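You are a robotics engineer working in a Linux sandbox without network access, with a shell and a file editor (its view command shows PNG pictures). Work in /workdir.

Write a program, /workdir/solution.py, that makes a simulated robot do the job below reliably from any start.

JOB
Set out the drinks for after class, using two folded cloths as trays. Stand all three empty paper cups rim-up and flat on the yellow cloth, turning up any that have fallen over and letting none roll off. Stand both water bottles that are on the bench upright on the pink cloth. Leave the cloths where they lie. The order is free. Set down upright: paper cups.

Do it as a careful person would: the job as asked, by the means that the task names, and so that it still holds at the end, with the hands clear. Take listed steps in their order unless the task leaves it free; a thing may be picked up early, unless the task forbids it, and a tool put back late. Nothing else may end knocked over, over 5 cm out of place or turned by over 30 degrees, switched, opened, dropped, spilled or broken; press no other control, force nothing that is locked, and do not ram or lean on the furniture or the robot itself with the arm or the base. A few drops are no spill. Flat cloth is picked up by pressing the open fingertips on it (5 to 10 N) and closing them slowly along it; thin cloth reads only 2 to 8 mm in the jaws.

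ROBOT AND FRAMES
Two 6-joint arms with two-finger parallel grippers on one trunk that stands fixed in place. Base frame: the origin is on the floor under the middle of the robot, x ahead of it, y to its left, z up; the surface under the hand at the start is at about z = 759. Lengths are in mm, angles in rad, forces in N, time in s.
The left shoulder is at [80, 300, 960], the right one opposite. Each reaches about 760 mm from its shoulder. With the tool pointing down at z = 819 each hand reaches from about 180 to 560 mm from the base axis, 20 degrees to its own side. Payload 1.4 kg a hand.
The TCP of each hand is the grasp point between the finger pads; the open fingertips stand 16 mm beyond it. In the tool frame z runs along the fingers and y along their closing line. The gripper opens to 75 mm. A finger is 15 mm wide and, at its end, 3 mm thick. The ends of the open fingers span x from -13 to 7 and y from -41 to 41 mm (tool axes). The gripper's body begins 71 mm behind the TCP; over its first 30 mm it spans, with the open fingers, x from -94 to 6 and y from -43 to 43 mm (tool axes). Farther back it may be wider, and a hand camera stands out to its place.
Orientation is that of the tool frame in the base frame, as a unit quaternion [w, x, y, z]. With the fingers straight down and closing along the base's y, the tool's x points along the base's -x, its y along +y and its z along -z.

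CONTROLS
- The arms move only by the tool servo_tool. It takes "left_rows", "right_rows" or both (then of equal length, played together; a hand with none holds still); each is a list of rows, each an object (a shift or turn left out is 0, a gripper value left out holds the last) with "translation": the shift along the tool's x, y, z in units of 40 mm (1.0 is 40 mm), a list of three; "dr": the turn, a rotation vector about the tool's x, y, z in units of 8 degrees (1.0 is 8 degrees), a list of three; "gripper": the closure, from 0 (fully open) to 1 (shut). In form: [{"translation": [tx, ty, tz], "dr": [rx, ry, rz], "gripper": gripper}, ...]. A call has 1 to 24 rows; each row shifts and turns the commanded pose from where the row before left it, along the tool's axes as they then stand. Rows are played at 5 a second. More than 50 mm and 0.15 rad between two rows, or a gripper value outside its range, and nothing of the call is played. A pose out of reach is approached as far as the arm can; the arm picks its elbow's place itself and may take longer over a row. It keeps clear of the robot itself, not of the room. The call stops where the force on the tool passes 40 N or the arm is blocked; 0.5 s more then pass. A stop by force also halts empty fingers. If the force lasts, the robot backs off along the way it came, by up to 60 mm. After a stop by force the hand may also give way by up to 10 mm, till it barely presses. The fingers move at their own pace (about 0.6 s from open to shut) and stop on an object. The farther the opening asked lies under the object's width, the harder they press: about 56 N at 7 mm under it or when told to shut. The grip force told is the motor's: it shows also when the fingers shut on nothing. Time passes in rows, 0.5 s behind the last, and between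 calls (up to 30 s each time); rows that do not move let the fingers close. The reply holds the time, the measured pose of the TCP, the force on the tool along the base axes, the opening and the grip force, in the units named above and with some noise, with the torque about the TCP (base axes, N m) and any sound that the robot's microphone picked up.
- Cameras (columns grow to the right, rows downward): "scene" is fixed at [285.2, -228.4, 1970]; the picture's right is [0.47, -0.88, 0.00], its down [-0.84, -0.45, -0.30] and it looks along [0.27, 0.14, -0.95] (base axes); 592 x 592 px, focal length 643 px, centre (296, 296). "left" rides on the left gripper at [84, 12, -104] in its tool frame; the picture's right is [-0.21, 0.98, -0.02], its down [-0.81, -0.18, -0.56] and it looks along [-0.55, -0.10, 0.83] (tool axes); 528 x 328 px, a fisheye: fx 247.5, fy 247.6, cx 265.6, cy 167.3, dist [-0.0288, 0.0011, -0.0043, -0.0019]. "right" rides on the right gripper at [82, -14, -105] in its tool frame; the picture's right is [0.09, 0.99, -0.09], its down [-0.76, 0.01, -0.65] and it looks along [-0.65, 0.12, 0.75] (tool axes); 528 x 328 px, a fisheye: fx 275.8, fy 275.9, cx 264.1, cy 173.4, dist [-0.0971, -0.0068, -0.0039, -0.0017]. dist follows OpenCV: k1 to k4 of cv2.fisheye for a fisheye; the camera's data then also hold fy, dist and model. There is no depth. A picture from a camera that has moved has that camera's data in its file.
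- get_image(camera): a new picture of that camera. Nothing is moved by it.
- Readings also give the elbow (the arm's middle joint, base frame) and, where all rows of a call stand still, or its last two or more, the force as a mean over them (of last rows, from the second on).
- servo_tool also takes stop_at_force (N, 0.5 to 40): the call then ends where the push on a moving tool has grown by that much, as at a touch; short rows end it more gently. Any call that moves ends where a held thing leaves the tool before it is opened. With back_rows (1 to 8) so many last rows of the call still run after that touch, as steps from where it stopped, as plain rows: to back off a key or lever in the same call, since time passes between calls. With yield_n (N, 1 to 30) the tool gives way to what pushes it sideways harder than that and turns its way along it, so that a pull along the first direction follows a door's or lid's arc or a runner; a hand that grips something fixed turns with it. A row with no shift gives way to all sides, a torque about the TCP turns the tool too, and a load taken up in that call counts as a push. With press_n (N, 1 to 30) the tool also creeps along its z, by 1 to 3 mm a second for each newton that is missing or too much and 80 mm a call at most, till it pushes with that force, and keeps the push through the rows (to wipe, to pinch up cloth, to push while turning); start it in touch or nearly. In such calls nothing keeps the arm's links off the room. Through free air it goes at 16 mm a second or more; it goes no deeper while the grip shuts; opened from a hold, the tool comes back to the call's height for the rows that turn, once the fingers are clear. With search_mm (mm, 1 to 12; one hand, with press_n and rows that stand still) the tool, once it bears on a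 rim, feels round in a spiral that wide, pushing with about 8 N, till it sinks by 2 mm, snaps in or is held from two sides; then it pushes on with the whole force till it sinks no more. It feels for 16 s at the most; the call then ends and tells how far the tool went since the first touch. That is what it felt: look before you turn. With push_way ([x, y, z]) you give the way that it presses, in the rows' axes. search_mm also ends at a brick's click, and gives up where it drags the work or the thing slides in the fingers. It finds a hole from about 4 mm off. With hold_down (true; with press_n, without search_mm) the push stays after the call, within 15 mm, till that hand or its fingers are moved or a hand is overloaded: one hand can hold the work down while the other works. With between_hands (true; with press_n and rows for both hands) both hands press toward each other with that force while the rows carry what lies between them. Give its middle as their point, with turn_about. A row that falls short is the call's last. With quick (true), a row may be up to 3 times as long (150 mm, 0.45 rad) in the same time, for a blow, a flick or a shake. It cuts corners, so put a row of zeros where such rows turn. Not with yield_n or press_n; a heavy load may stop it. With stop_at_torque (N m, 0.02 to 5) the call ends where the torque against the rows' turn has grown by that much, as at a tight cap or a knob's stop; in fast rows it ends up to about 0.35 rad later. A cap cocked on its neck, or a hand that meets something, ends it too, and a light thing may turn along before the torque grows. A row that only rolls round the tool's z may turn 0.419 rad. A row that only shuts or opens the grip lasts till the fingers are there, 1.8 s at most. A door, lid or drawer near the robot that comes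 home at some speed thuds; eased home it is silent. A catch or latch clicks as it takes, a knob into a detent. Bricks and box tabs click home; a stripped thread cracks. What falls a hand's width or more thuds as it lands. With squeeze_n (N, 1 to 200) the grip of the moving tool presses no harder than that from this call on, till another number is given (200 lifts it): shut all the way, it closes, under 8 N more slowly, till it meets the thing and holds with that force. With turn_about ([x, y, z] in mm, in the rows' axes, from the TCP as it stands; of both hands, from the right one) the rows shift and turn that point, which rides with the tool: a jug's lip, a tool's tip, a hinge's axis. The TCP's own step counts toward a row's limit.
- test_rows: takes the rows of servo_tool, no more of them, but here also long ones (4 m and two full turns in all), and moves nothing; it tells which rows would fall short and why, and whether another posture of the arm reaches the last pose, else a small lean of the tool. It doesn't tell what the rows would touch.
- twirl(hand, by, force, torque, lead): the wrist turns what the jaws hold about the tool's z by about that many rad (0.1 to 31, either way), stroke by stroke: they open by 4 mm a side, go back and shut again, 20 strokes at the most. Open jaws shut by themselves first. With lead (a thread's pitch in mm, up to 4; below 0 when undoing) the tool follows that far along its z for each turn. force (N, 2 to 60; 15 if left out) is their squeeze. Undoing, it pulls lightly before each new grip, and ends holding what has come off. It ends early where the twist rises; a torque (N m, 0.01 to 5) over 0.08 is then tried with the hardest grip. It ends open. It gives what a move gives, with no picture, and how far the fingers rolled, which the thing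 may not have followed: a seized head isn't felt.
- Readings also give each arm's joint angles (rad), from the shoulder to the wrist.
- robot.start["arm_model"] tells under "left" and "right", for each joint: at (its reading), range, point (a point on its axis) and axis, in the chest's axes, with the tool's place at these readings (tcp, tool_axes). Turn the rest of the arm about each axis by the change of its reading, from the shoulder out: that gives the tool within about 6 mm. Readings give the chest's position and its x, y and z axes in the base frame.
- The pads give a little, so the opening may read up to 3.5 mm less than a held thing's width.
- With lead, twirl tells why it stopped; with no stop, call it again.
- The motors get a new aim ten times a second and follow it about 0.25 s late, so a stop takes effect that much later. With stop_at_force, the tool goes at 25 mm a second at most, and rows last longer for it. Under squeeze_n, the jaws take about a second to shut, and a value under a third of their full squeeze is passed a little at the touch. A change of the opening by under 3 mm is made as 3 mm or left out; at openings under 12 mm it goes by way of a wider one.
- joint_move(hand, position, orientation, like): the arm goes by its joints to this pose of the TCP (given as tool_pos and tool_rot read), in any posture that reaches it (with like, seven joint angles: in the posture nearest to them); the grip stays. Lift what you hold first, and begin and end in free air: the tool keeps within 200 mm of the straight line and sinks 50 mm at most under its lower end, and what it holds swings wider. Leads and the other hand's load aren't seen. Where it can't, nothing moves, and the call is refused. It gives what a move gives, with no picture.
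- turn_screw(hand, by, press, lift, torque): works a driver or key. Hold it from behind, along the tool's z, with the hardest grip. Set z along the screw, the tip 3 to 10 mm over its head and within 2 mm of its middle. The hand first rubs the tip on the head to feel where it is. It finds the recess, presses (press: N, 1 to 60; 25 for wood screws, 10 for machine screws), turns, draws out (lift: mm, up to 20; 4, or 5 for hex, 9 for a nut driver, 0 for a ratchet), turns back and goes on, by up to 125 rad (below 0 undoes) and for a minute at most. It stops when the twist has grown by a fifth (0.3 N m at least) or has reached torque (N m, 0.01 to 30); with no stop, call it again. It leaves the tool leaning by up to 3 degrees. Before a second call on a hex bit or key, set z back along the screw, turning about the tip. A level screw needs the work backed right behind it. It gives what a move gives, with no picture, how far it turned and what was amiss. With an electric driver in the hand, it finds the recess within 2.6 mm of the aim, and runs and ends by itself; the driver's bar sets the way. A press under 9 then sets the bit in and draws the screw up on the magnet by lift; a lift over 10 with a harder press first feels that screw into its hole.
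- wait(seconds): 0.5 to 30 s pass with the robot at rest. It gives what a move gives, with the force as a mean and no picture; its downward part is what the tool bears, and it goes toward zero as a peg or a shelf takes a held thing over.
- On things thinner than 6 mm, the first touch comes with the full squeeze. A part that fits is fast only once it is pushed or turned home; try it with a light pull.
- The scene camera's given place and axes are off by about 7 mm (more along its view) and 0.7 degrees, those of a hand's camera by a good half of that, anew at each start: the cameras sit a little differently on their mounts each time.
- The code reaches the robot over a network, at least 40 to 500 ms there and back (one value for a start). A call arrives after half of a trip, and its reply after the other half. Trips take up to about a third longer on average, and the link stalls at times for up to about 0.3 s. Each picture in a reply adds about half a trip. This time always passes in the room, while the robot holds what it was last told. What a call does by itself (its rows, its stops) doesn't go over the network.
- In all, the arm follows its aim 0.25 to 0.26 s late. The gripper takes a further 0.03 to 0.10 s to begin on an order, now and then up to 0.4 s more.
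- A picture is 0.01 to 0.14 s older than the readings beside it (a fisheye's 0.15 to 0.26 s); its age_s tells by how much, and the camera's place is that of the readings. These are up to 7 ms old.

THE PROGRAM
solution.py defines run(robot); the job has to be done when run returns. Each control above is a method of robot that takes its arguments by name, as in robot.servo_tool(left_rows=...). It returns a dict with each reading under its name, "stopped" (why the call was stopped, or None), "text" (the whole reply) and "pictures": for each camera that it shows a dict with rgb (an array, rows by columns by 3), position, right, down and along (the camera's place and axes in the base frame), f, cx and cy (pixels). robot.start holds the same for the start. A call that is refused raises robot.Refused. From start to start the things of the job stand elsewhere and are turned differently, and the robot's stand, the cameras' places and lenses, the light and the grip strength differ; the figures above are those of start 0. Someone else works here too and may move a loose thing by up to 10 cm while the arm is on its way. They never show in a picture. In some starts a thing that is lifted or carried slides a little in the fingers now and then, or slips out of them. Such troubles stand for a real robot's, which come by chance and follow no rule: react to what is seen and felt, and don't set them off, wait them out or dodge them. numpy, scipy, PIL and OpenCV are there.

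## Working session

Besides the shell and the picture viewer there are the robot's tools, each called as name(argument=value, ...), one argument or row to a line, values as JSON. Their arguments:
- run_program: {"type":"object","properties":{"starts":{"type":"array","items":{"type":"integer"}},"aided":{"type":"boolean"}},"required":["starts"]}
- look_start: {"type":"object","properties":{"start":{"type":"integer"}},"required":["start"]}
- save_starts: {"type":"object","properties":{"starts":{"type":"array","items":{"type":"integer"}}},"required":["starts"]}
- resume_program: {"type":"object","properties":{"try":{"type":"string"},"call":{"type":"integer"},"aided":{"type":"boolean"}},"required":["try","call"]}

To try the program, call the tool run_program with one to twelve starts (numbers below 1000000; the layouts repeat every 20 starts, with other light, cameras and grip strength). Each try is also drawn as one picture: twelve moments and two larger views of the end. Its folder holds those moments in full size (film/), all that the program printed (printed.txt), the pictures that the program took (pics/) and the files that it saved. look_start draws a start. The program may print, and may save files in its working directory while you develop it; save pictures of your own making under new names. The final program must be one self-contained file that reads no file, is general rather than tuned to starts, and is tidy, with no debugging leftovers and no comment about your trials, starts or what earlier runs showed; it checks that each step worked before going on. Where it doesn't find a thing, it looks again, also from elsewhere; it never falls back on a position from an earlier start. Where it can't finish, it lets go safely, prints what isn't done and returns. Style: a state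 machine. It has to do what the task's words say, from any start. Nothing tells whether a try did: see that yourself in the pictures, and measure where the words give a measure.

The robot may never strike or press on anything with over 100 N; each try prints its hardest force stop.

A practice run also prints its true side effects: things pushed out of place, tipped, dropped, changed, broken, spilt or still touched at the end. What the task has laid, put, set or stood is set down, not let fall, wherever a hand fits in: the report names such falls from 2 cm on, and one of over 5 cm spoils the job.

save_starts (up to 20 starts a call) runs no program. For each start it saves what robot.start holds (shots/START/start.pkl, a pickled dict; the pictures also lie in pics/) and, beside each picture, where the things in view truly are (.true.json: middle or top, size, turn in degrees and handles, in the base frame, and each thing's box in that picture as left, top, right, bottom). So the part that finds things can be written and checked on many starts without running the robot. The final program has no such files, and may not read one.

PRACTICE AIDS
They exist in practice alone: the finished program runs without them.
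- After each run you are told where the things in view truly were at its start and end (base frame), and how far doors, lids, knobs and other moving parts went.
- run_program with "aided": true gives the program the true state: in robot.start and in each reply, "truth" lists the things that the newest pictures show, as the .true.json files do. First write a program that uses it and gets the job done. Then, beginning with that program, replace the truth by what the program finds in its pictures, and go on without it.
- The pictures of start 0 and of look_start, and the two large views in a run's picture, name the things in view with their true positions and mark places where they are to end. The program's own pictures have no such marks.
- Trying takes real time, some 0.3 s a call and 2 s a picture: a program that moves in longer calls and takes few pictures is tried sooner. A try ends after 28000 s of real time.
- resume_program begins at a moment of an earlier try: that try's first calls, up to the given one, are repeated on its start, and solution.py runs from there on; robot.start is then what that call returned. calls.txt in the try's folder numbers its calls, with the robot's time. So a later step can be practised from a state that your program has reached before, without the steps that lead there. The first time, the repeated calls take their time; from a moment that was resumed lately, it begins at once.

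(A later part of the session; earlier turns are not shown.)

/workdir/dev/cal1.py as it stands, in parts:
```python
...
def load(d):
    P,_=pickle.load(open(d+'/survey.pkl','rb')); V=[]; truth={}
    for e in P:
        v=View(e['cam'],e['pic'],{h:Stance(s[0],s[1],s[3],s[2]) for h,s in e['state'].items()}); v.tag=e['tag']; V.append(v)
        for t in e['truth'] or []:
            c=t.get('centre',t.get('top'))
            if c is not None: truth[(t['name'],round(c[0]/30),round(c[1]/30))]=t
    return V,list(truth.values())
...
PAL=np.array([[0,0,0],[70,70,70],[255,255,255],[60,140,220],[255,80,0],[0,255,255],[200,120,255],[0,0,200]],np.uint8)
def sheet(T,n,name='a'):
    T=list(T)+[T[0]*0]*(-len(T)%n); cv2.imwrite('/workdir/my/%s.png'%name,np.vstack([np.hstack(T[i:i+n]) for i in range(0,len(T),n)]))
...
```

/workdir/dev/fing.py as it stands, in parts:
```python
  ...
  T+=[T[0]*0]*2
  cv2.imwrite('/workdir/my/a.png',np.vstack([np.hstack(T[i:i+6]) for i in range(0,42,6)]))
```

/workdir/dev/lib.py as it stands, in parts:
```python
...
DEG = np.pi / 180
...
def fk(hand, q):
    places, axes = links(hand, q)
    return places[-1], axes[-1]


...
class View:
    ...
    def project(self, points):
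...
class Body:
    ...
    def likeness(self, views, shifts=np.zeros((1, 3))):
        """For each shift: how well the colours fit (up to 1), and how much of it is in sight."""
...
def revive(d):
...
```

View /workdir/runs/012_start0/film.png

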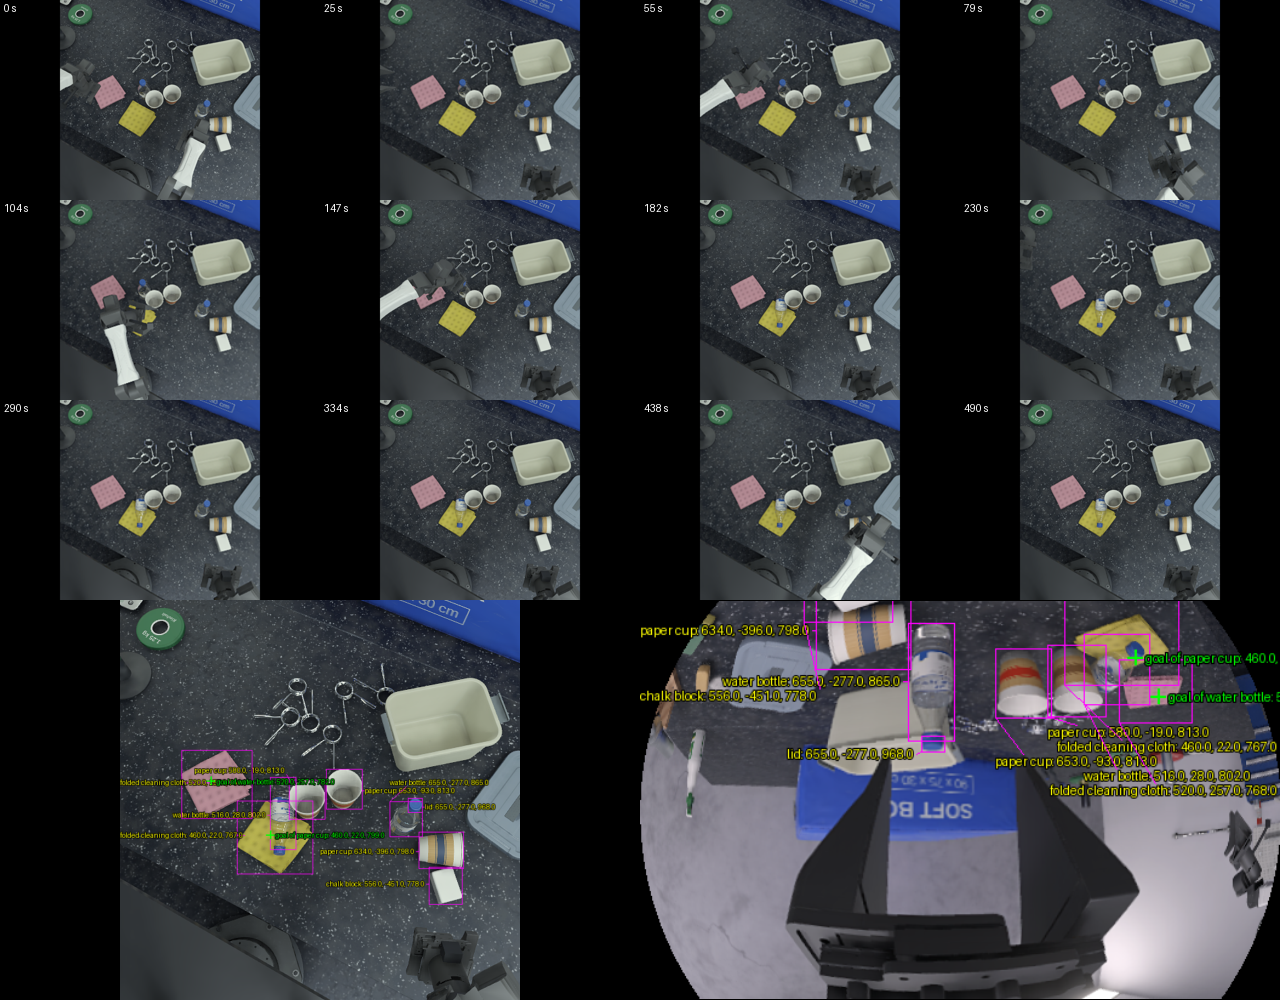

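```bash
cd /workdir && grep -v "bundle\|guess\|still\|   way\|locate" runs/012_start1/log.txt | cut -c1-150 | head -90; cat > dev/looks.py <<'E'
import sys,glob,cv2,numpy as np
d=sorted(glob.glob('/workdir/runs/%s'%sys.argv[1]))[-1]; T=[]
for n in sys.argv[2:]:
    f=glob.glob(d+'/look%02d_*'%int(n))[0]; im=cv2.imread(f); im=cv2.resize(im,(1304,round(im.shape[0]*1304/im.shape[1]))); cv2.putText(im,f.split('/')[-1],(5,15),0,.5,(0,255,255)); T.append(im)
cv2.imwrite('/workdir/my/a.png',np.vstack(T))
E
python3 dev/looks.py 012_start0 1 4 9
```

```text
[0] == rise
[8] == survey
[111] calibrated 1.0 761.27
[111] == plan
[111] TRANSFER cup left rim [544.48 320.27 800.9 ] [-0.95  0.28  0.14] -> [435.4  303.68 830.63] [0. 0. 1.] z in thing [-0.11 -0.37 -0.92]
[111] == reach
[136]    again cup [0.28 0.17 0.13] 0.27 tilt 82.25 low 0.09 share 0.89 like 0.79
[136]       vs truth [-0.24  0.45  1.03] tilt 82 [742.0, 858.0] [545.0, 320.0, 800.0]
[136]       look 1
[136] == grasp
[140]    glide [-0.61  1.17 -0.12] [-0.26  0.67  0.14] [ 0.01 -0.06  0.1 ] [ 0.41  0.67  2.48 -1.13 -1.07  1.62] [-2.3  1.6  2.7]
[146]    glide [-0.64  1.96  0.02] [ 0.95 -0.93 -0.72] [ 0.43 -0.44  0.01] [ 0.35  0.74  2.38 -1.15 -1.01  1.58] [-0.2 -0.4 -0.8]
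[146]       snap 2 in [545.0, 320.0, 800.0] 82 [742.0, 858.0] w 24.0
[150] closed 4.8 [2.23 0.55 1.67]
[150]       snap 3 closed [546.0, 320.0, 802.0] 81 [743.0, 861.0] w 4.8
[150] == lift
[152]    glide [-1.07  0.64 -3.25] [-1.07  0.64 -3.25] [-0.26  0.58  0.4 ] [ 0.35  0.61  2.41 -1.05 -1.    1.57] [ 0.6  0.3 -3.3]
[152]    again cup [1.27 0.44 2.8 ] 1.54 tilt 80.24 low 29.53 share 0.89 like 0.92
[152]       vs truth [-0.29  1.06  1.3 ] tilt 80 [772.0, 891.0] [545.0, 320.0, 831.0]
[152]       look 4
[152] == carry
[152]    place cost 0.0
[161]    again cup [-0.12 -1.39  0.76] 0.17 tilt 0.61 low 42.37 share 0.89 like 0.82
[161]       vs truth [-0.3   0.26  0.68] tilt 1 [802.0, 920.0] [434.0, 304.0, 861.0]
[161]       look 5
[161] == set_down
[166]    glide [ 0.08 -1.6   0.41] [ 0.15  0.09 -0.58] [ 0.1  -0.12 -0.06] [ 0.16  0.3   1.85  0.68 -0.06 -0.05] [-4.2 -2.4  0. ]
[169]    glide [1.83 1.18 4.47] [1.48 0.24 0.51] [ 0.05 -0.7   0.08] [ 0.15  0.31  1.88  0.63 -0.07 -0.05] [-3.  -0.2  2.4]
[169] down [2.85 0.36 0.62]
[169]       snap 6 down [438.0, 304.0, 831.0] 1 [772.0, 889.0] w 4.8
[169] == let_go
[171]       snap 7 open [437.0, 305.0, 832.0] 2 [772.0, 892.0] w 17.8
[174]    glide [ 0.5  -0.68 -0.58] [ 0.5  -0.68 -0.58] [-0.01 -0.1   0.02] [ 0.17  0.26  1.75  0.8  -0.07 -0.05] [ 0.6 -0.3 -1.3]
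[174]    again cup [-0.96  1.31  1.8 ] 1.94 tilt 1.5 low 13.24 share 0.89 like 0.74
[174]       vs truth [-0.42  0.29  1.04] tilt 2 [772.0, 892.0] [437.0, 305.0, 832.0]
[174]       look 8
[174] == withdraw
[179] == survey
[401] == plan
[401] TRANSFER cup left rim [ 566.89 -120.48  800.72] [-0.95  0.29  0.14] -> [370.94 300.65 830.48] [0. 0. 1.] z in thing [-0.07 -0.79 -0.61]
[401] == reach
[436]    again cup [0.04 0.26 0.28] 0.14 tilt 82.18 low 0.18 share 0.89 like 0.88
[436]       vs truth [-0.08  0.78  1.  ] tilt 82 [731.0, 869.0] [567.0, -121.0, 800.0]
[436]       look 9
[436] == grasp
[441]    glide [ 2.01  1.35 -1.4 ] [ 0.63 -0.38 -0.23] [-0.25 -0.2  -0.12] [-0.6   0.99  1.87 -1.14 -0.61  1.33] [-5.   3.9  4.9]
[444]    glide [1.03 1.6  0.37] [ 0.51 -0.62 -0.48] [-0.05 -0.2   0.22] [-0.62  1.07  1.71 -1.05 -0.59  1.33] [-3.   2.8  1.7]
[444]       snap 10 in [567.0, -121.0, 800.0] 82 [731.0, 869.0] w 23.8
[448] closed 6.0 [-0.1  -1.09 -2.61]
[448]       snap 11 closed [567.0, -120.0, 800.0] 82 [729.0, 871.0] w 6.0
[448] == lift
[451]    glide [-1.33  1.7  -9.45] [0.35 1.13 1.21] [ 0.01 -0.16  0.29] [-0.61  0.96  1.74 -0.97 -0.58  1.33] [ 2.3 -1.5 -3.2]
[451]    again cup [-0.23  1.21 -0.3 ] 1.55 tilt 82.36 low 32.98 share 0.87 like 0.95
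[451]       vs truth [0.1  1.26 0.63] tilt 82 [762.0, 903.0] [567.0, -119.0, 833.0]
[451]       look 12
[451] == carry
[451]    place cost 0.13
[461]    again cup [ 0.5  -0.49 -0.23] 0.17 tilt 0.57 low 45.07 share 0.73 like 0.71
[461]       vs truth [-0.7   0.13  0.42] tilt 1 [805.0, 923.0] [373.0, 300.0, 864.0]
[461]       look 13
[461] == set_down
[466]    glide [ 0.75 -1.36  2.25] [-0.28 -0.29 -1.28] [-0.22  0.18 -0.04] [ 0.34 -0.07  2.53 -0.05 -0.53  0.26] [ 0.9  0.3 -0.9]
[467]    glide [ 1.32 -0.4   3.14] [ 1.32 -0.4   3.14] [-0.22 -0.46 -0.05] [ 0.33 -0.05  2.55 -0.1  -0.53  0.26] [-0.2  1.   3.4]
[467] down [ 2.14 -0.8   3.2 ]
[467]       snap 14 down [373.0, 299.0, 834.0] 1 [775.0, 893.0] w 6.0
[467] == let_go
[469]       snap 15 open [371.0, 298.0, 836.0] 1 [777.0, 895.0] w 18.0
[472]    glide [ 0.08 -1.4   0.51] [ 0.08 -1.4   0.51] [ 0.32  0.12 -0.23] [ 0.41 -0.25  2.49  0.19 -0.58  0.33] [ 0.9 -1.6 -3.3]
[472]    again cup [-1.81 -1.78  2.94] 1.43 tilt 0.93 low 17.08 share 0.78 like 0.63
[472]       vs truth [-0.19  0.29  0.62] tilt 1 [777.0, 895.0] [371.0, 298.0, 836.0]
[472]       look 16
[472] == withdraw
[478] == survey
[701] == plan
[701] TRANSFER bottle right cap [ 680.44 -143.01  868.19] [-0. -0.  1.] -> [464.49 -73.41 879.97] [0. 0. 1.] z in thing [ 0.87  0.   -0.5 ]
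[701] == reach
[734]    again bottle [-0.02 -0.63 -0.72] 0.58 tilt 0.57 low -1.33 share 0.6 like 0.58
[734]       vs truth [-0.58 -0.64  0.46] tilt 0 [761.0, 974.0] [681.0, -143.0, 867.0]
[734]       look 17
[734] == grasp
[739]    glide [-0.12 -1.79  0.14] [0.18 0.57 0.56] [-0.02 -0.12 -0.09] [ 0.25  0.68  1.23  0.19  0.01 -0.01] [-3.8 -1.5 -0.3]
[745]    glide [-1.13  0.91 -1.14] [-1.6  -0.58 -5.45] [-0.04  0.86  0.12] [ 0.24  0.78  1.17  0.17  0.02 -0.01] [-3.  -0.7  1.2]
[745]       snap 18 in [681.0, -143.0, 867.0] 0 [761.0, 974.0] w 56.0
[748] closed 30.0 [-1.06 -0.1  -4.71]
[748]       snap 19 closed [681.0, -144.0, 867.0] 0 [761.0, 974.0] w 30.0
[748] == lift
[752]    glide [ -7.74  -2.96 -16.18] [0.95 0.3  3.55] [ 0.01 -0.42 -0.1 ] [ 0.25  0.76  1.05  0.29  0.01 -0.01] [14.2  3.8 -2. ]
[752]    NOT LOCATED right
[752]    again bottle [-0.7   0.74  0.18] 1.32 tilt 2.14 low 32.58 share 0.57 like -0.14
[752]       vs truth [-1.85  0.68  0.19] tilt 1 [795.0, 1009.0] [683.0, -143.0, 902.0]
```

View /workdir/my/a.png

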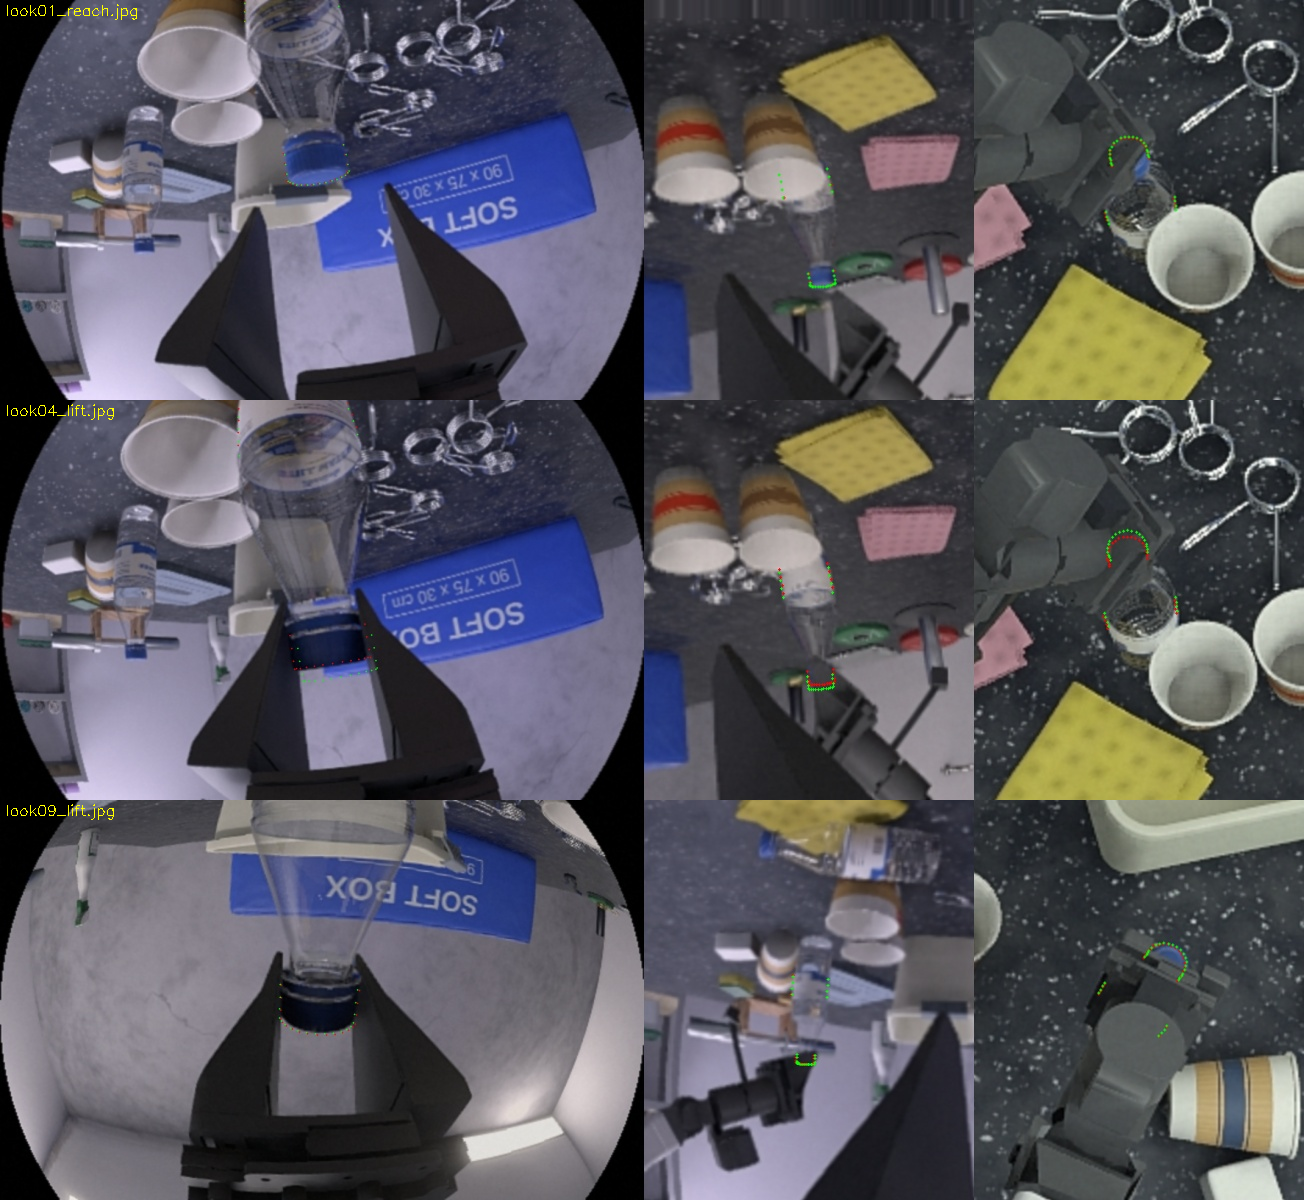

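```bash
cd /workdir && grep  "guess\|still\|== surv" runs/012_start1/log.txt | cut -c1-150 | sed -n 7,40p; python3 dev/looks.py 012_start1 8 13 16; python3 - <<'E'
import cv2,numpy as np
a=cv2.imread('/workdir/my/a.png'); b=cv2.imread('/workdir/runs/012_start1/film.png')[:600]
cv2.imwrite('/workdir/my/a.png',np.vstack([cv2.resize(b,(1304,611)),a[:800]]))
E
```

```text
[179]    still bottle [0.81] [2.47]
[179]    still bottle [-0.07] [3.07]
[179] == survey
[284]    guess bottle False 0.89 [0.93] 0.96 [ 680.32 -142.96  868.14] 0.13 [214.33  15.85]
[284]    guess bottle False 0.75 [0.71] 0.97 [626.93 261.51 868.42] 0.22 [214.8   15.79]
[284]    guess cup False 0.87 [0.85 0.  ] 0.93 [ 566.87 -120.47  800.75] 82.1 [115.52  32.03  45.94   0.2    0.79]
[284]    guess cup False 0.79 [0.75 0.  ] 0.89 [693.64  39.26 819.29] 0.36 [114.6   31.96  46.56   0.2    0.8 ]
[284]    guess cup False 0.49 [0. 0.] 0.85 [437.58 304.96 826.42] 1.07 [128.32  31.39  46.06   0.28   0.81]
[284]    guess cup False 0.37 [0. 0.] 0.83 [438.29 305.65 826.94] 178.02 [128.35  47.09  32.33   0.18   0.72]
[284]    guess cup False 0.29 [0.] 0.36 [436.29 296.06 825.41] 179.68 [128.53  40.67  34.92   0.22   0.86]
[284]    guess cup False 0.26 [0.] 0.65 [438.48 310.19 826.98] 176.37 [126.88  44.9   34.69   0.19   0.74]
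[284]    guess cup False 0.2 [0.] 0.36 [432.12 294.   832.79] 176.94 [116.36  39.5   38.61   0.2    0.82]
[284]    guess cup True 0.3 [0.   0.13] 0.31 [421.06 319.68 838.56] 23.64 [126.6   29.49  46.16   0.19   0.76]
[284]    guess cup True 0.28 [0.   0.08 0.   0.07] 0.3 [ 880.17 -670.49  830.17] 31.55 [117.15  31.81  47.35   0.14   0.8 ]
[284]    guess cup True 0.25 [0.   0.09 0.   0.  ] 0.32 [ 855.66 -663.78  845.03] 24.89 [108.08  35.5   44.53   0.14   0.79]
[284]    guess cup True 0.24 [0.06 0.05 0.04 0.05] 0.22 [ 835.15 -685.63  895.23] 157.63 [106.5   23.63  45.96   0.18   0.81]
[284]    guess cup True 0.22 [0.] 0.28 [412.37 294.96 838.16] 154.04 [116.1   40.7   41.44   0.23   0.76]
[284]    guess cup True 0.22 [0.06 0.07 0.05 0.05] 0.28 [ 848.19 -682.52  859.73] 29.66 [110.09  27.05  44.88   0.16   0.8 ]
[284]    guess cup True 0.22 [0.   0.08] 0.33 [426.43 330.34 850.97] 35.86 [111.79  27.09  47.11   0.2    0.77]
[401]    guess bottle False 0.92 [0.94] 0.96 [ 680.32 -142.98  868.21] 0.16 [214.44  15.82]
[401]    guess bottle False 0.77 [0.73] 0.98 [626.94 261.58 868.45] 0.22 [214.85  15.79]
[401]    guess cup False 0.89 [0.86 0.  ] 0.93 [ 566.89 -120.48  800.72] 82.11 [115.52  31.98  45.94   0.2    0.79]
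[401]    guess cup False 0.81 [0.75 0.  ] 0.88 [693.6   39.26 819.41] 0.29 [114.32  32.03  46.54   0.19   0.8 ]
[401]    guess cup False 0.48 [0. 0.] 0.86 [437.7  304.92 826.38] 1.06 [127.99  31.46  46.16   0.28   0.82]
[401]    guess cup False 0.38 [0. 0.] 0.78 [438.73 305.4  826.66] 178.07 [127.57  47.31  32.46   0.17   0.71]
[401]    guess cup False 0.31 [0.] 0.51 [435.88 298.42 827.12] 178.97 [130.93  42.4   33.3    0.21   0.92]
[401]    guess cup False 0.27 [0.] 0.63 [438.58 311.11 826.92] 175.68 [126.44  44.89  34.72   0.18   0.74]
[401]    guess cup False 0.19 [0.] 0.37 [448.2  314.05 828.34] 170.13 [120.55  42.47  42.04   0.17   0.75]
[401]    guess cup True 0.32 [0.   0.09] 0.31 [431.62 337.04 835.57] 34.72 [123.88  35.74  45.32   0.19   0.79]
[401]    guess cup True 0.24 [0. 0. 0. 0.] 0.33 [ 879.69 -672.27  830.33] 28.38 [117.53  32.75  47.69   0.09   0.79]
[401]    guess cup True 0.24 [0.   0.   0.   0.04] 0.24 [ 864.73 -684.54  849.54] 63.67 [110.89  34.44  51.98   0.21   0.8 ]
[401]    guess cup True 0.23 [0.06 0.04 0.04 0.  ] 0.22 [ 838.93 -692.28  892.38] 156.45 [107.68  25.21  44.59   0.18   0.81]
[401]    guess cup True 0.22 [0. 0.] 0.23 [398.95 312.45 838.61] 141.01 [129.61  41.3   41.03   0.21   0.8 ]
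[401]    guess cup True 0.21 [0.05 0.04 0.05 0.04] 0.25 [ 856.92 -687.78  868.86] 28.65 [105.26  31.64  39.27   0.17   0.83]
```

View /workdir/my/a.png

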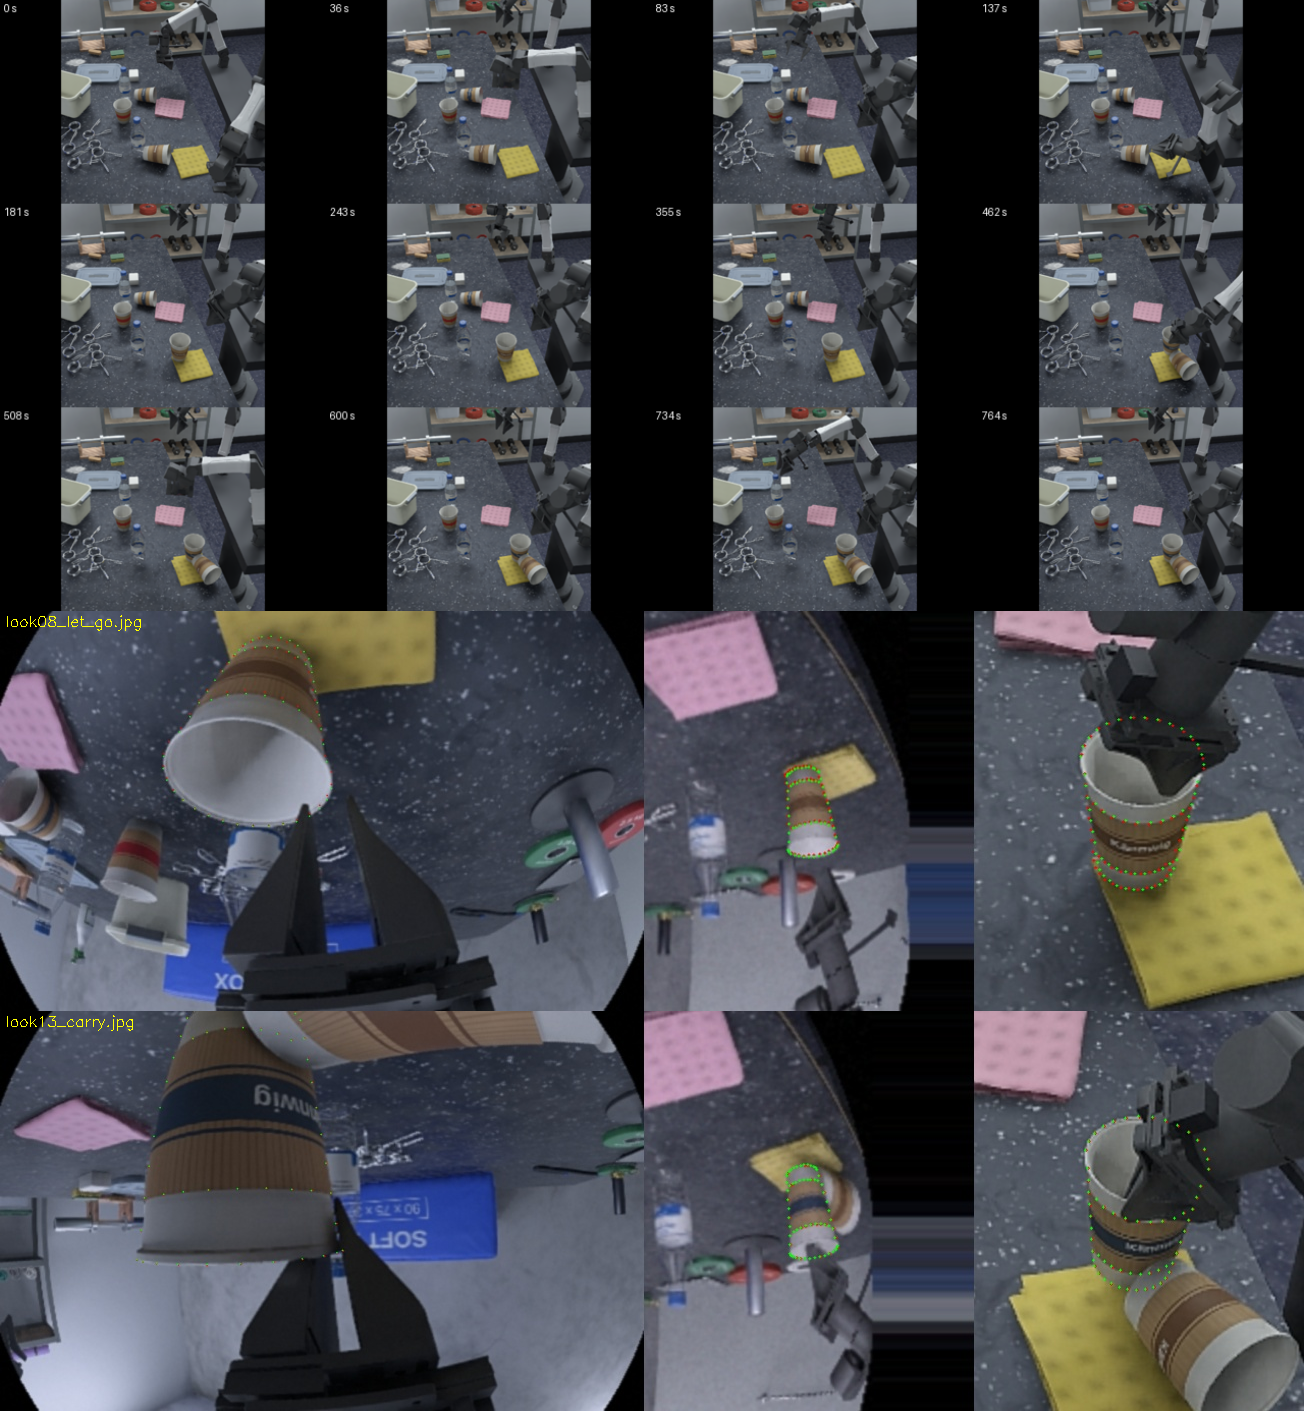

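```bash
cd /workdir
cat > dev/trim1.py <<'E'
import sys,gzip,glob; sys.path.insert(0,'/workdir/dev')
from lib import *
d=sorted(glob.glob('/workdir/runs/'+sys.argv[1]))[-1]; rec=pickle.load(gzip.open(d+'/job.pkl.gz'))['rec']; t0,t1=map(float,sys.argv[2:4]); last=None
for e in rec:
    if e[0]=='servo': prev,last=last,e
    elif t0<=e[2]<=t1:
        print(e[0][:4],'%.0f'%e[2],'daim',(last[3]-prev[3])[:5]/DEG,'dq',(last[4]-prev[4])[:5]/DEG,'lead',(last[3]-last[4])[:5]/DEG,'err',(e[4]-e[3])[:5]/DEG,(fk(e[1],e[4])[0]-fk(e[1],e[3])[0]).round(1))
E
python3 dev/trim1.py 012_start1 734 760; python3 dev/trim1.py 012_start0 145 170;  python3 dev/trim1.py 012_start1 136 150
```

```text
foll 734 daim [ 48.63  40.41 -13.97 -58.85 -36.54] dq [ 48.19  39.59 -13.98 -57.52 -36.1 ] lead [ 0.31  0.32  0.46 -1.32 -0.35] err [-0.04  0.12 -0.49  0.9  -0.05] [-0.7 -0.9 -0.4]
foll 738 daim [ 0.22  2.89 -0.92 -2.33 -0.43] dq [ 0.23  2.64 -0.4  -2.98 -0.34] lead [ 0.3   0.57 -0.06 -0.67 -0.44] err [-0.02 -0.16  0.3  -0.19  0.06] [-0.5  0.   0. ]
trim 739 daim [ 0.19  0.18 -0.31  0.8  -0.1 ] dq [ 0.29  0.17 -0.34  0.11 -0.29] lead [ 0.21  0.58 -0.02  0.01 -0.25] err [ 0.09 -0.01 -0.04 -0.07 -0.19] [0.2 0.5 0.6]
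foll 741 daim [-0.64  4.96 -3.58 -2.02  0.26] dq [-0.29  4.98 -3.5  -1.2   0.  ] lead [-0.15  0.55 -0.1  -0.81  0.01] err [-0.04 -0.04  0.21  0.03 -0.21] [-0.5 -1.1 -1.3]
trim 742 daim [-0.14  0.07 -0.25 -0.02  0.72] dq [-0.11  0.23 -0.57 -0.29  0.69] lead [-0.17  0.4   0.22 -0.54  0.04] err [ 0.03  0.15 -0.33 -0.27  0.52] [1.3 2.3 1.7]
trim 743 daim [-0.03  0.    0.    1.17 -1.07] dq [-0.11  0.   -0.4   0.86 -0.8 ] lead [-0.09  0.4   0.62 -0.23 -0.23] err [-0.09  0.15 -0.73  0.59 -0.28] [ 1.1 -1.5  1.9]
trim 744 daim [-0.    0.    0.85 -0.95  1.11] dq [ 0.    0.    0.29 -0.46  0.63] lead [-0.09  0.4   1.19 -0.72  0.25] err [-0.09  0.15 -0.44  0.13  0.35] [1.  0.3 1.2]
trim 745 daim [-0.    0.    0.14  0.73 -0.07] dq [0.   0.11 0.63 0.29 0.  ] lead [-0.09  0.28  0.7  -0.28  0.17] err [-0.09  0.27  0.19  0.42  0.35] [-1.8 -0.4 -5.7]
foll 750 daim [ 0.56 -3.17 -7.77  5.37  0.07] dq [ 0.29 -0.11 -6.42  9.8  -0.11] lead [ 0.19 -2.78 -0.66 -4.48  0.24] err [ 0.11  0.71 -0.17  3.13 -0.09] [ -8.3  -1.  -16.1]
trim 751 daim [ 0.06 -0.71 -0.   -3.64  0.1 ] dq [ 0.11  0.11 -0.29 -2.18  0.11] lead [ 0.14 -3.6  -0.37 -5.94  0.23] err [ 0.05  0.83 -0.46  0.97  0.02] [-1.2  0.3 -8.6]
trim 752 daim [ 0.   -0.85  0.87 -0.95 -0.73] dq [ 0.   -0.92  0.06 -0.92 -0.23] lead [ 0.14 -3.53  0.44 -5.97 -0.28] err [ 0.05 -0.08 -0.4   0.05 -0.21] [0.9 0.2 3.8]
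foll 759 daim [-0.59 -4.72  5.23  8.84  0.23] dq [-0.29 -4.87  5.27  6.99  0.  ] lead [-0.16 -0.98  0.45  0.46 -0.05] err [-0.05  0.25  0.11 -0.55 -0.15] [ 1.7 -0.4 -1.7]
foll 149 daim [ 0.64  2.35  0.24 -2.09 -1.04] dq [ 0.4   2.23  0.29 -1.89 -0.52] lead [ 0.02  0.7   0.1  -0.52 -0.11] err [ 0.23 -0.18  0.21  0.03 -0.27] [-0.1  1.7  0.2]
trim 150 daim [ 0.    0.25 -0.2  -0.02  0.07] dq [0. 0. 0. 0. 0.] lead [ 0.02  0.95 -0.1  -0.54 -0.04] err [ 0.05 -0.25  0.2   0.02 -0.22] [-0.8  0.3  1. ]
trim 151 daim [ 0.    0.25 -0.2  -0.02  0.07] dq [ 0.    0.57 -0.06 -0.17  0.11] lead [ 0.02  0.62 -0.23 -0.39 -0.09] err [ 0.05  0.33  0.14 -0.15 -0.1 ] [ 0.3 -0.1 -3.8]
trim 152 daim [ 0.    0.   -0.75  1.1  -0.05] dq [ 0.   -0.11  0.    0.17 -0.23] lead [ 0.02  0.74 -0.98  0.54  0.1 ] err [ 0.05  0.21  0.14  0.02 -0.33] [-0.4 -0.1 -3.1]
trim 154 daim [ 0.    0.   -0.53  0.31  0.72] dq [-0.11  0.11 -0.92  0.63  0.69] lead [ 0.13  0.62 -0.6   0.22  0.13] err [-0.06  0.33 -0.78  0.65  0.35] [0.5 0.2 0.6]
foll 155 daim [-0.53  3.    1.98 -4.62 -0.67] dq [-0.23  2.92  1.38 -3.5  -0.46] lead [-0.16  0.7   0.01 -0.9  -0.09] err [-0.1  -0.07  0.78  0.4  -0.17] [-4.3  0.2 -5.8]
trim 156 daim [-0.08  0.13 -1.16 -0.38  0.64] dq [-0.06  0.17 -0.57 -1.03  0.29] lead [-0.18  0.66 -0.58 -0.26  0.27] err [ 0.02  0.04  0.19 -0.64  0.17] [ 1.7 -0.  -0. ]
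trim 158 daim [-0.02  0.   -0.26  1.14 -0.7 ] dq [-0.11  0.11 -0.69  0.8  -0.11] lead [-0.09  0.54 -0.15  0.08 -0.31] err [-0.09  0.15 -0.49  0.16  0.05] [ 0.7 -1.2  1.5]
trim 159 daim [-0.    0.    0.6   0.08  0.75] dq [0.11 0.11 0.29 0.11 0.11] lead [-0.21  0.43  0.16  0.05  0.32] err [ 0.02  0.27 -0.21  0.28  0.17] [ 0.1  0.7 -1.9]
trim 160 daim [-0.    0.    0.   -0.75 -0.75] dq [-0.11  0.    0.17 -0.63 -0.23] lead [-0.09  0.43 -0.01 -0.07 -0.2 ] err [-0.09  0.27 -0.03 -0.35 -0.06] [ 0.7 -1.6 -1.5]
foll 165 daim [ 0.47 -0.27 -9.66  6.8  -0.11] dq [ 0.29 -0.11 -8.94  6.76  0.11] lead [ 0.09  0.28 -0.56 -0.37 -0.14] err [ 0.09 -0.63 -0.29 -0.93  0.09] [ 3.5 -0.3 10.9]
trim 166 daim [ 0.08  0.75  0.    1.19 -0.1 ] dq [0.   0.29 0.   1.03 0.  ] lead [ 0.17  0.74 -0.56 -0.22 -0.24] err [-0.08 -0.35 -0.28  0.11  0.1 ] [-0.2 -0.6  5.2]
trim 168 daim [ 0.08  0.48  0.    0.13 -0.1 ] dq [ 0.11  0.69  0.    0.11 -0.11] lead [ 0.13  0.53 -0.56 -0.2  -0.23] err [ 0.03  0.34 -0.28  0.23 -0.01] [ 0.4  0.1 -2. ]
foll 140 daim [-2.23  3.4  -4.09 -2.55  1.88] dq [-2.18  3.61 -3.5  -2.92  1.78] lead [-0.16  0.49 -0.24 -0.79  0.37] err [ 0.04  0.06  0.05 -0.06 -0.08] [-0.4 -0.  -0.4]
trim 140 daim [-0.21  0.   -0.07  0.04  0.1 ] dq [-0.11  0.    0.   -0.11  0.11] lead [-0.26  0.49 -0.31 -0.64  0.36] err [ 0.1   0.02  0.06 -0.18 -0.01] [-0.2  0.7  0.1]
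foll 142 daim [-2.96  3.83 -5.32 -0.64  2.87] dq [-2.92  3.84 -5.39 -0.46  2.69] lead [-0.3   0.48 -0.24 -0.82  0.53] err [ 0.16  0.08  0.01 -0.05 -0.21] [-0.5  0.7 -0.2]
trim 143 daim [-0.32  0.   -0.04 -0.01  0.2 ] dq [-0.4   0.    0.   -0.52  0.29] lead [-0.22  0.48 -0.27 -0.31  0.45] err [-0.07  0.04  0.02 -0.56  0.04] [ 0.6 -0.2  1.3]
trim 144 daim [-0.    0.   -0.    1.06  0.1 ] dq [-0.06  0.29  0.    0.17  0.34] lead [-0.17  0.19 -0.27  0.58  0.21] err [-0.12  0.33  0.02 -0.39  0.38] [ 0.1 -0.1 -1.9]
trim 145 daim [ 0.    0.   -0.   -0.95 -0.76] dq [-0.11  0.11  0.   -0.17 -0.11] lead [-0.05  0.08 -0.27 -0.2  -0.44] err [-0.24  0.44  0.02 -0.56  0.27] [ 0.3 -1.2 -1.4]
trim 146 daim [ 0.    0.   -0.   -0.39  0.75] dq [ 0.    0.   -0.11 -0.11  0.  ] lead [-0.05  0.08 -0.16 -0.47  0.31] err [-0.24  0.44 -0.09 -0.67  0.27] [ 1.  -1.  -0.8]
```

```bash
cd /workdir && grep "TRANSFER\|closed\|== l\|vs truth\|snap" runs/012_start0/log.txt | cut -c1-160 | tail -22; python3 dev/trim1.py 012_start0 318 345 | cut -c1-190;  python3 dev/trim1.py 012_start0 478 490 | cut -c1-190
```

```text
[162] == lift
[168]       vs truth [ 1.37 -0.51  6.89] tilt 0 [791.0, 1004.0] [602.0, 49.0, 898.0]
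[168] == let_go
[172]       snap 5 open [512.0, 33.0, 805.0] 88 [758.0, 853.0] w 56.0
[289] TRANSFER bottle right cap [ 648.46 -277.57  866.4 ] [-0. -0.  1.] -> [532.5  210.7  878.27] [0. 0. 1.] z in thing [ 0.95  0.   -0.31]
[306]       vs truth [-2.7  -0.94  0.69] tilt 0 [758.0, 971.0] [650.0, -276.0, 865.0]
[313]       snap 7 in [650.0, -276.0, 865.0] 0 [758.0, 971.0] w 56.0
[316] closed 30.6 [ 1.01 -0.56  0.37]
[316]       snap 8 closed [650.0, -277.0, 865.0] 0 [758.0, 972.0] w 30.6
[316] == lift
[321]       vs truth [-3.56  0.18  0.1 ] tilt 1 [795.0, 1009.0] [652.0, -278.0, 902.0]
[321] == let_go
[325]       snap 10 open [655.0, -277.0, 865.0] 0 [758.0, 971.0] w 56.4
[441] TRANSFER bottle right cap [ 654.07 -278.69  866.38] [-0. -0.  1.] -> [532.5  211.17 878.28] [0. 0. 1.] z in thing [ 0.95  0.   -0.31]
[460]       vs truth [-1.81 -1.04  1.01] tilt 0 [758.0, 971.0] [655.0, -277.0, 865.0]
[472]       snap 12 in [655.0, -277.0, 865.0] 0 [758.0, 971.0] w 56.0
[475] closed 30.4 [ 0.9  -1.09  0.37]
[475]       snap 13 closed [655.0, -278.0, 865.0] 0 [758.0, 972.0] w 30.4
[475] == lift
[478]       vs truth [-3.33  0.78  0.66] tilt 1 [790.0, 1003.0] [654.0, -279.0, 897.0]
[478] == let_go
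[482]       snap 15 open [655.0, -277.0, 865.0] 0 [758.0, 971.0] w 56.4
foll 319 daim [-0.38 -5.26 -5.04  6.04 -0.14] dq [-0.23 -1.78 -3.5   9.68 -0.23] lead [-0.08 -2.93 -2.16 -3.84  0.22] err [-0.07  1.17  0.42  3.3  -0.24] [ -7.4  -1.8 -27.2]
trim 320 daim [-0.09 -1.38 -0.29 -4.4   0.77] dq [-0.17 -1.72 -0.4  -3.15  0.92] lead [ 0.01 -2.59 -2.04 -5.09  0.07] err [-0.08 -0.53  0.03  0.16  0.69] [-0.9  1.2  4.4]
trim 321 daim [ 0.    1.63 -0.03 -0.15 -1.  ] dq [ 0.    0.11  0.   -0.11 -0.8 ] lead [ 0.01 -1.08 -2.07 -5.12 -0.13] err [-0.08 -0.42  0.03  0.04 -0.11] [-0.5 -1.1  3.7]
foll 328 daim [ 0.65 -8.08  7.01 10.43 -0.28] dq [ 0.4  -8.37  6.42  8.65 -0.11] lead [ 0.26 -0.85  0.12  0.83 -0.41] err [-0.02  0.32  0.09  0.13  0.22] [-0.1  0.6 -4.3]
foll 332 daim [-37.27 -18.46 -20.66  86.14  39.16] dq [-36.9  -19.19 -19.42  85.94  38.27] lead [-0.11 -0.11 -1.12  1.03  0.48] err [-0.   -0.52  0.4  -0.4   0.1 ] [-0.4  0.6  1.1]
foll 337 daim [ 32.49  12.94  -7.99  10.88 -35.13] dq [ 32.77  12.38  -9.    11.69 -35.1 ] lead [-0.39  0.45 -0.11  0.23  0.44] err [ 0.11 -0.17  0.   -0.17 -0.05] [0.4 0.4 0.9]
foll 343 daim [ 31.26   5.29   7.41   0.08 -45.01] dq [ 30.6    5.61   6.88   0.4  -43.95] lead [ 0.27  0.12  0.43 -0.09 -0.62] err [-0.23  0.29  0.    0.23  0.13] [ 0.  -1.2 -1.5]
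foll 485 daim [ 0.11 -6.39  7.31  9.55 -0.34] dq [ 0.   -6.3   6.25  8.71 -0.4 ] lead [ 0.17 -0.94  0.58  0.33  0.01] err [-0.01  0.37 -0.1   0.06 -0.26] [ 0.7 -0.8 -2.9]
foll 489 daim [-36.87 -19.55 -19.89  86.66  38.23] dq [-36.33 -20.11 -18.79  86.46  37.64] lead [-0.37 -0.38 -0.52  0.53  0.6 ] err [ 0.17 -0.23  0.23 -0.34 -0.24] [0.4 0.  0.1]
```

```bash
cd /workdir && cat > dev/cls.py <<'E'
import sys,glob; sys.path.insert(0,'/workdir/dev')
from cal1 import *
J=revive(sorted(glob.glob('/workdir/runs/'+sys.argv[1]))[-1]); T=[]
for e in J['pics']:
    if str(e[0]) in sys.argv[2:]:
        for v in e[5]:
            print(e[0],v.camera,[(t.NAME[0],*np.round(np.ravel(t.likeness([v])),2).tolist()) for t in e[4]+[e[3]]])
            a,b=v.rgb[...,::-1],PAL[v.colours]
            if v.camera=='scene':
                c=tuple(v.project(e[3].middle).tolist()); a,b=[cv2.getRectSubPix(x.copy(),(528,328),c) for x in (a,b)]
            T+=[a,b]
sheet(T,2)
E
python3 dev/cls.py 012_start1 8
```

```text
8 left [('b', 1.0, 0.45), ('b', 1.0, 0.19), ('c', 0.6, 0.71), ('c', 0.7, 0.73), ('c', 0.68, 0.78)]
8 right [('b', 0.91, 0.62), ('b', 1.0, 0.35), ('c', 1.0, 0.74), ('c', 0.93, 0.55), ('c', 0.93, 0.45)]
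8 scene [('b', 0.89, 1.5), ('b', -0.6, 1.82), ('c', 0.92, 0.77), ('c', 0.76, 0.93), ('c', 0.7, 0.8)]
```

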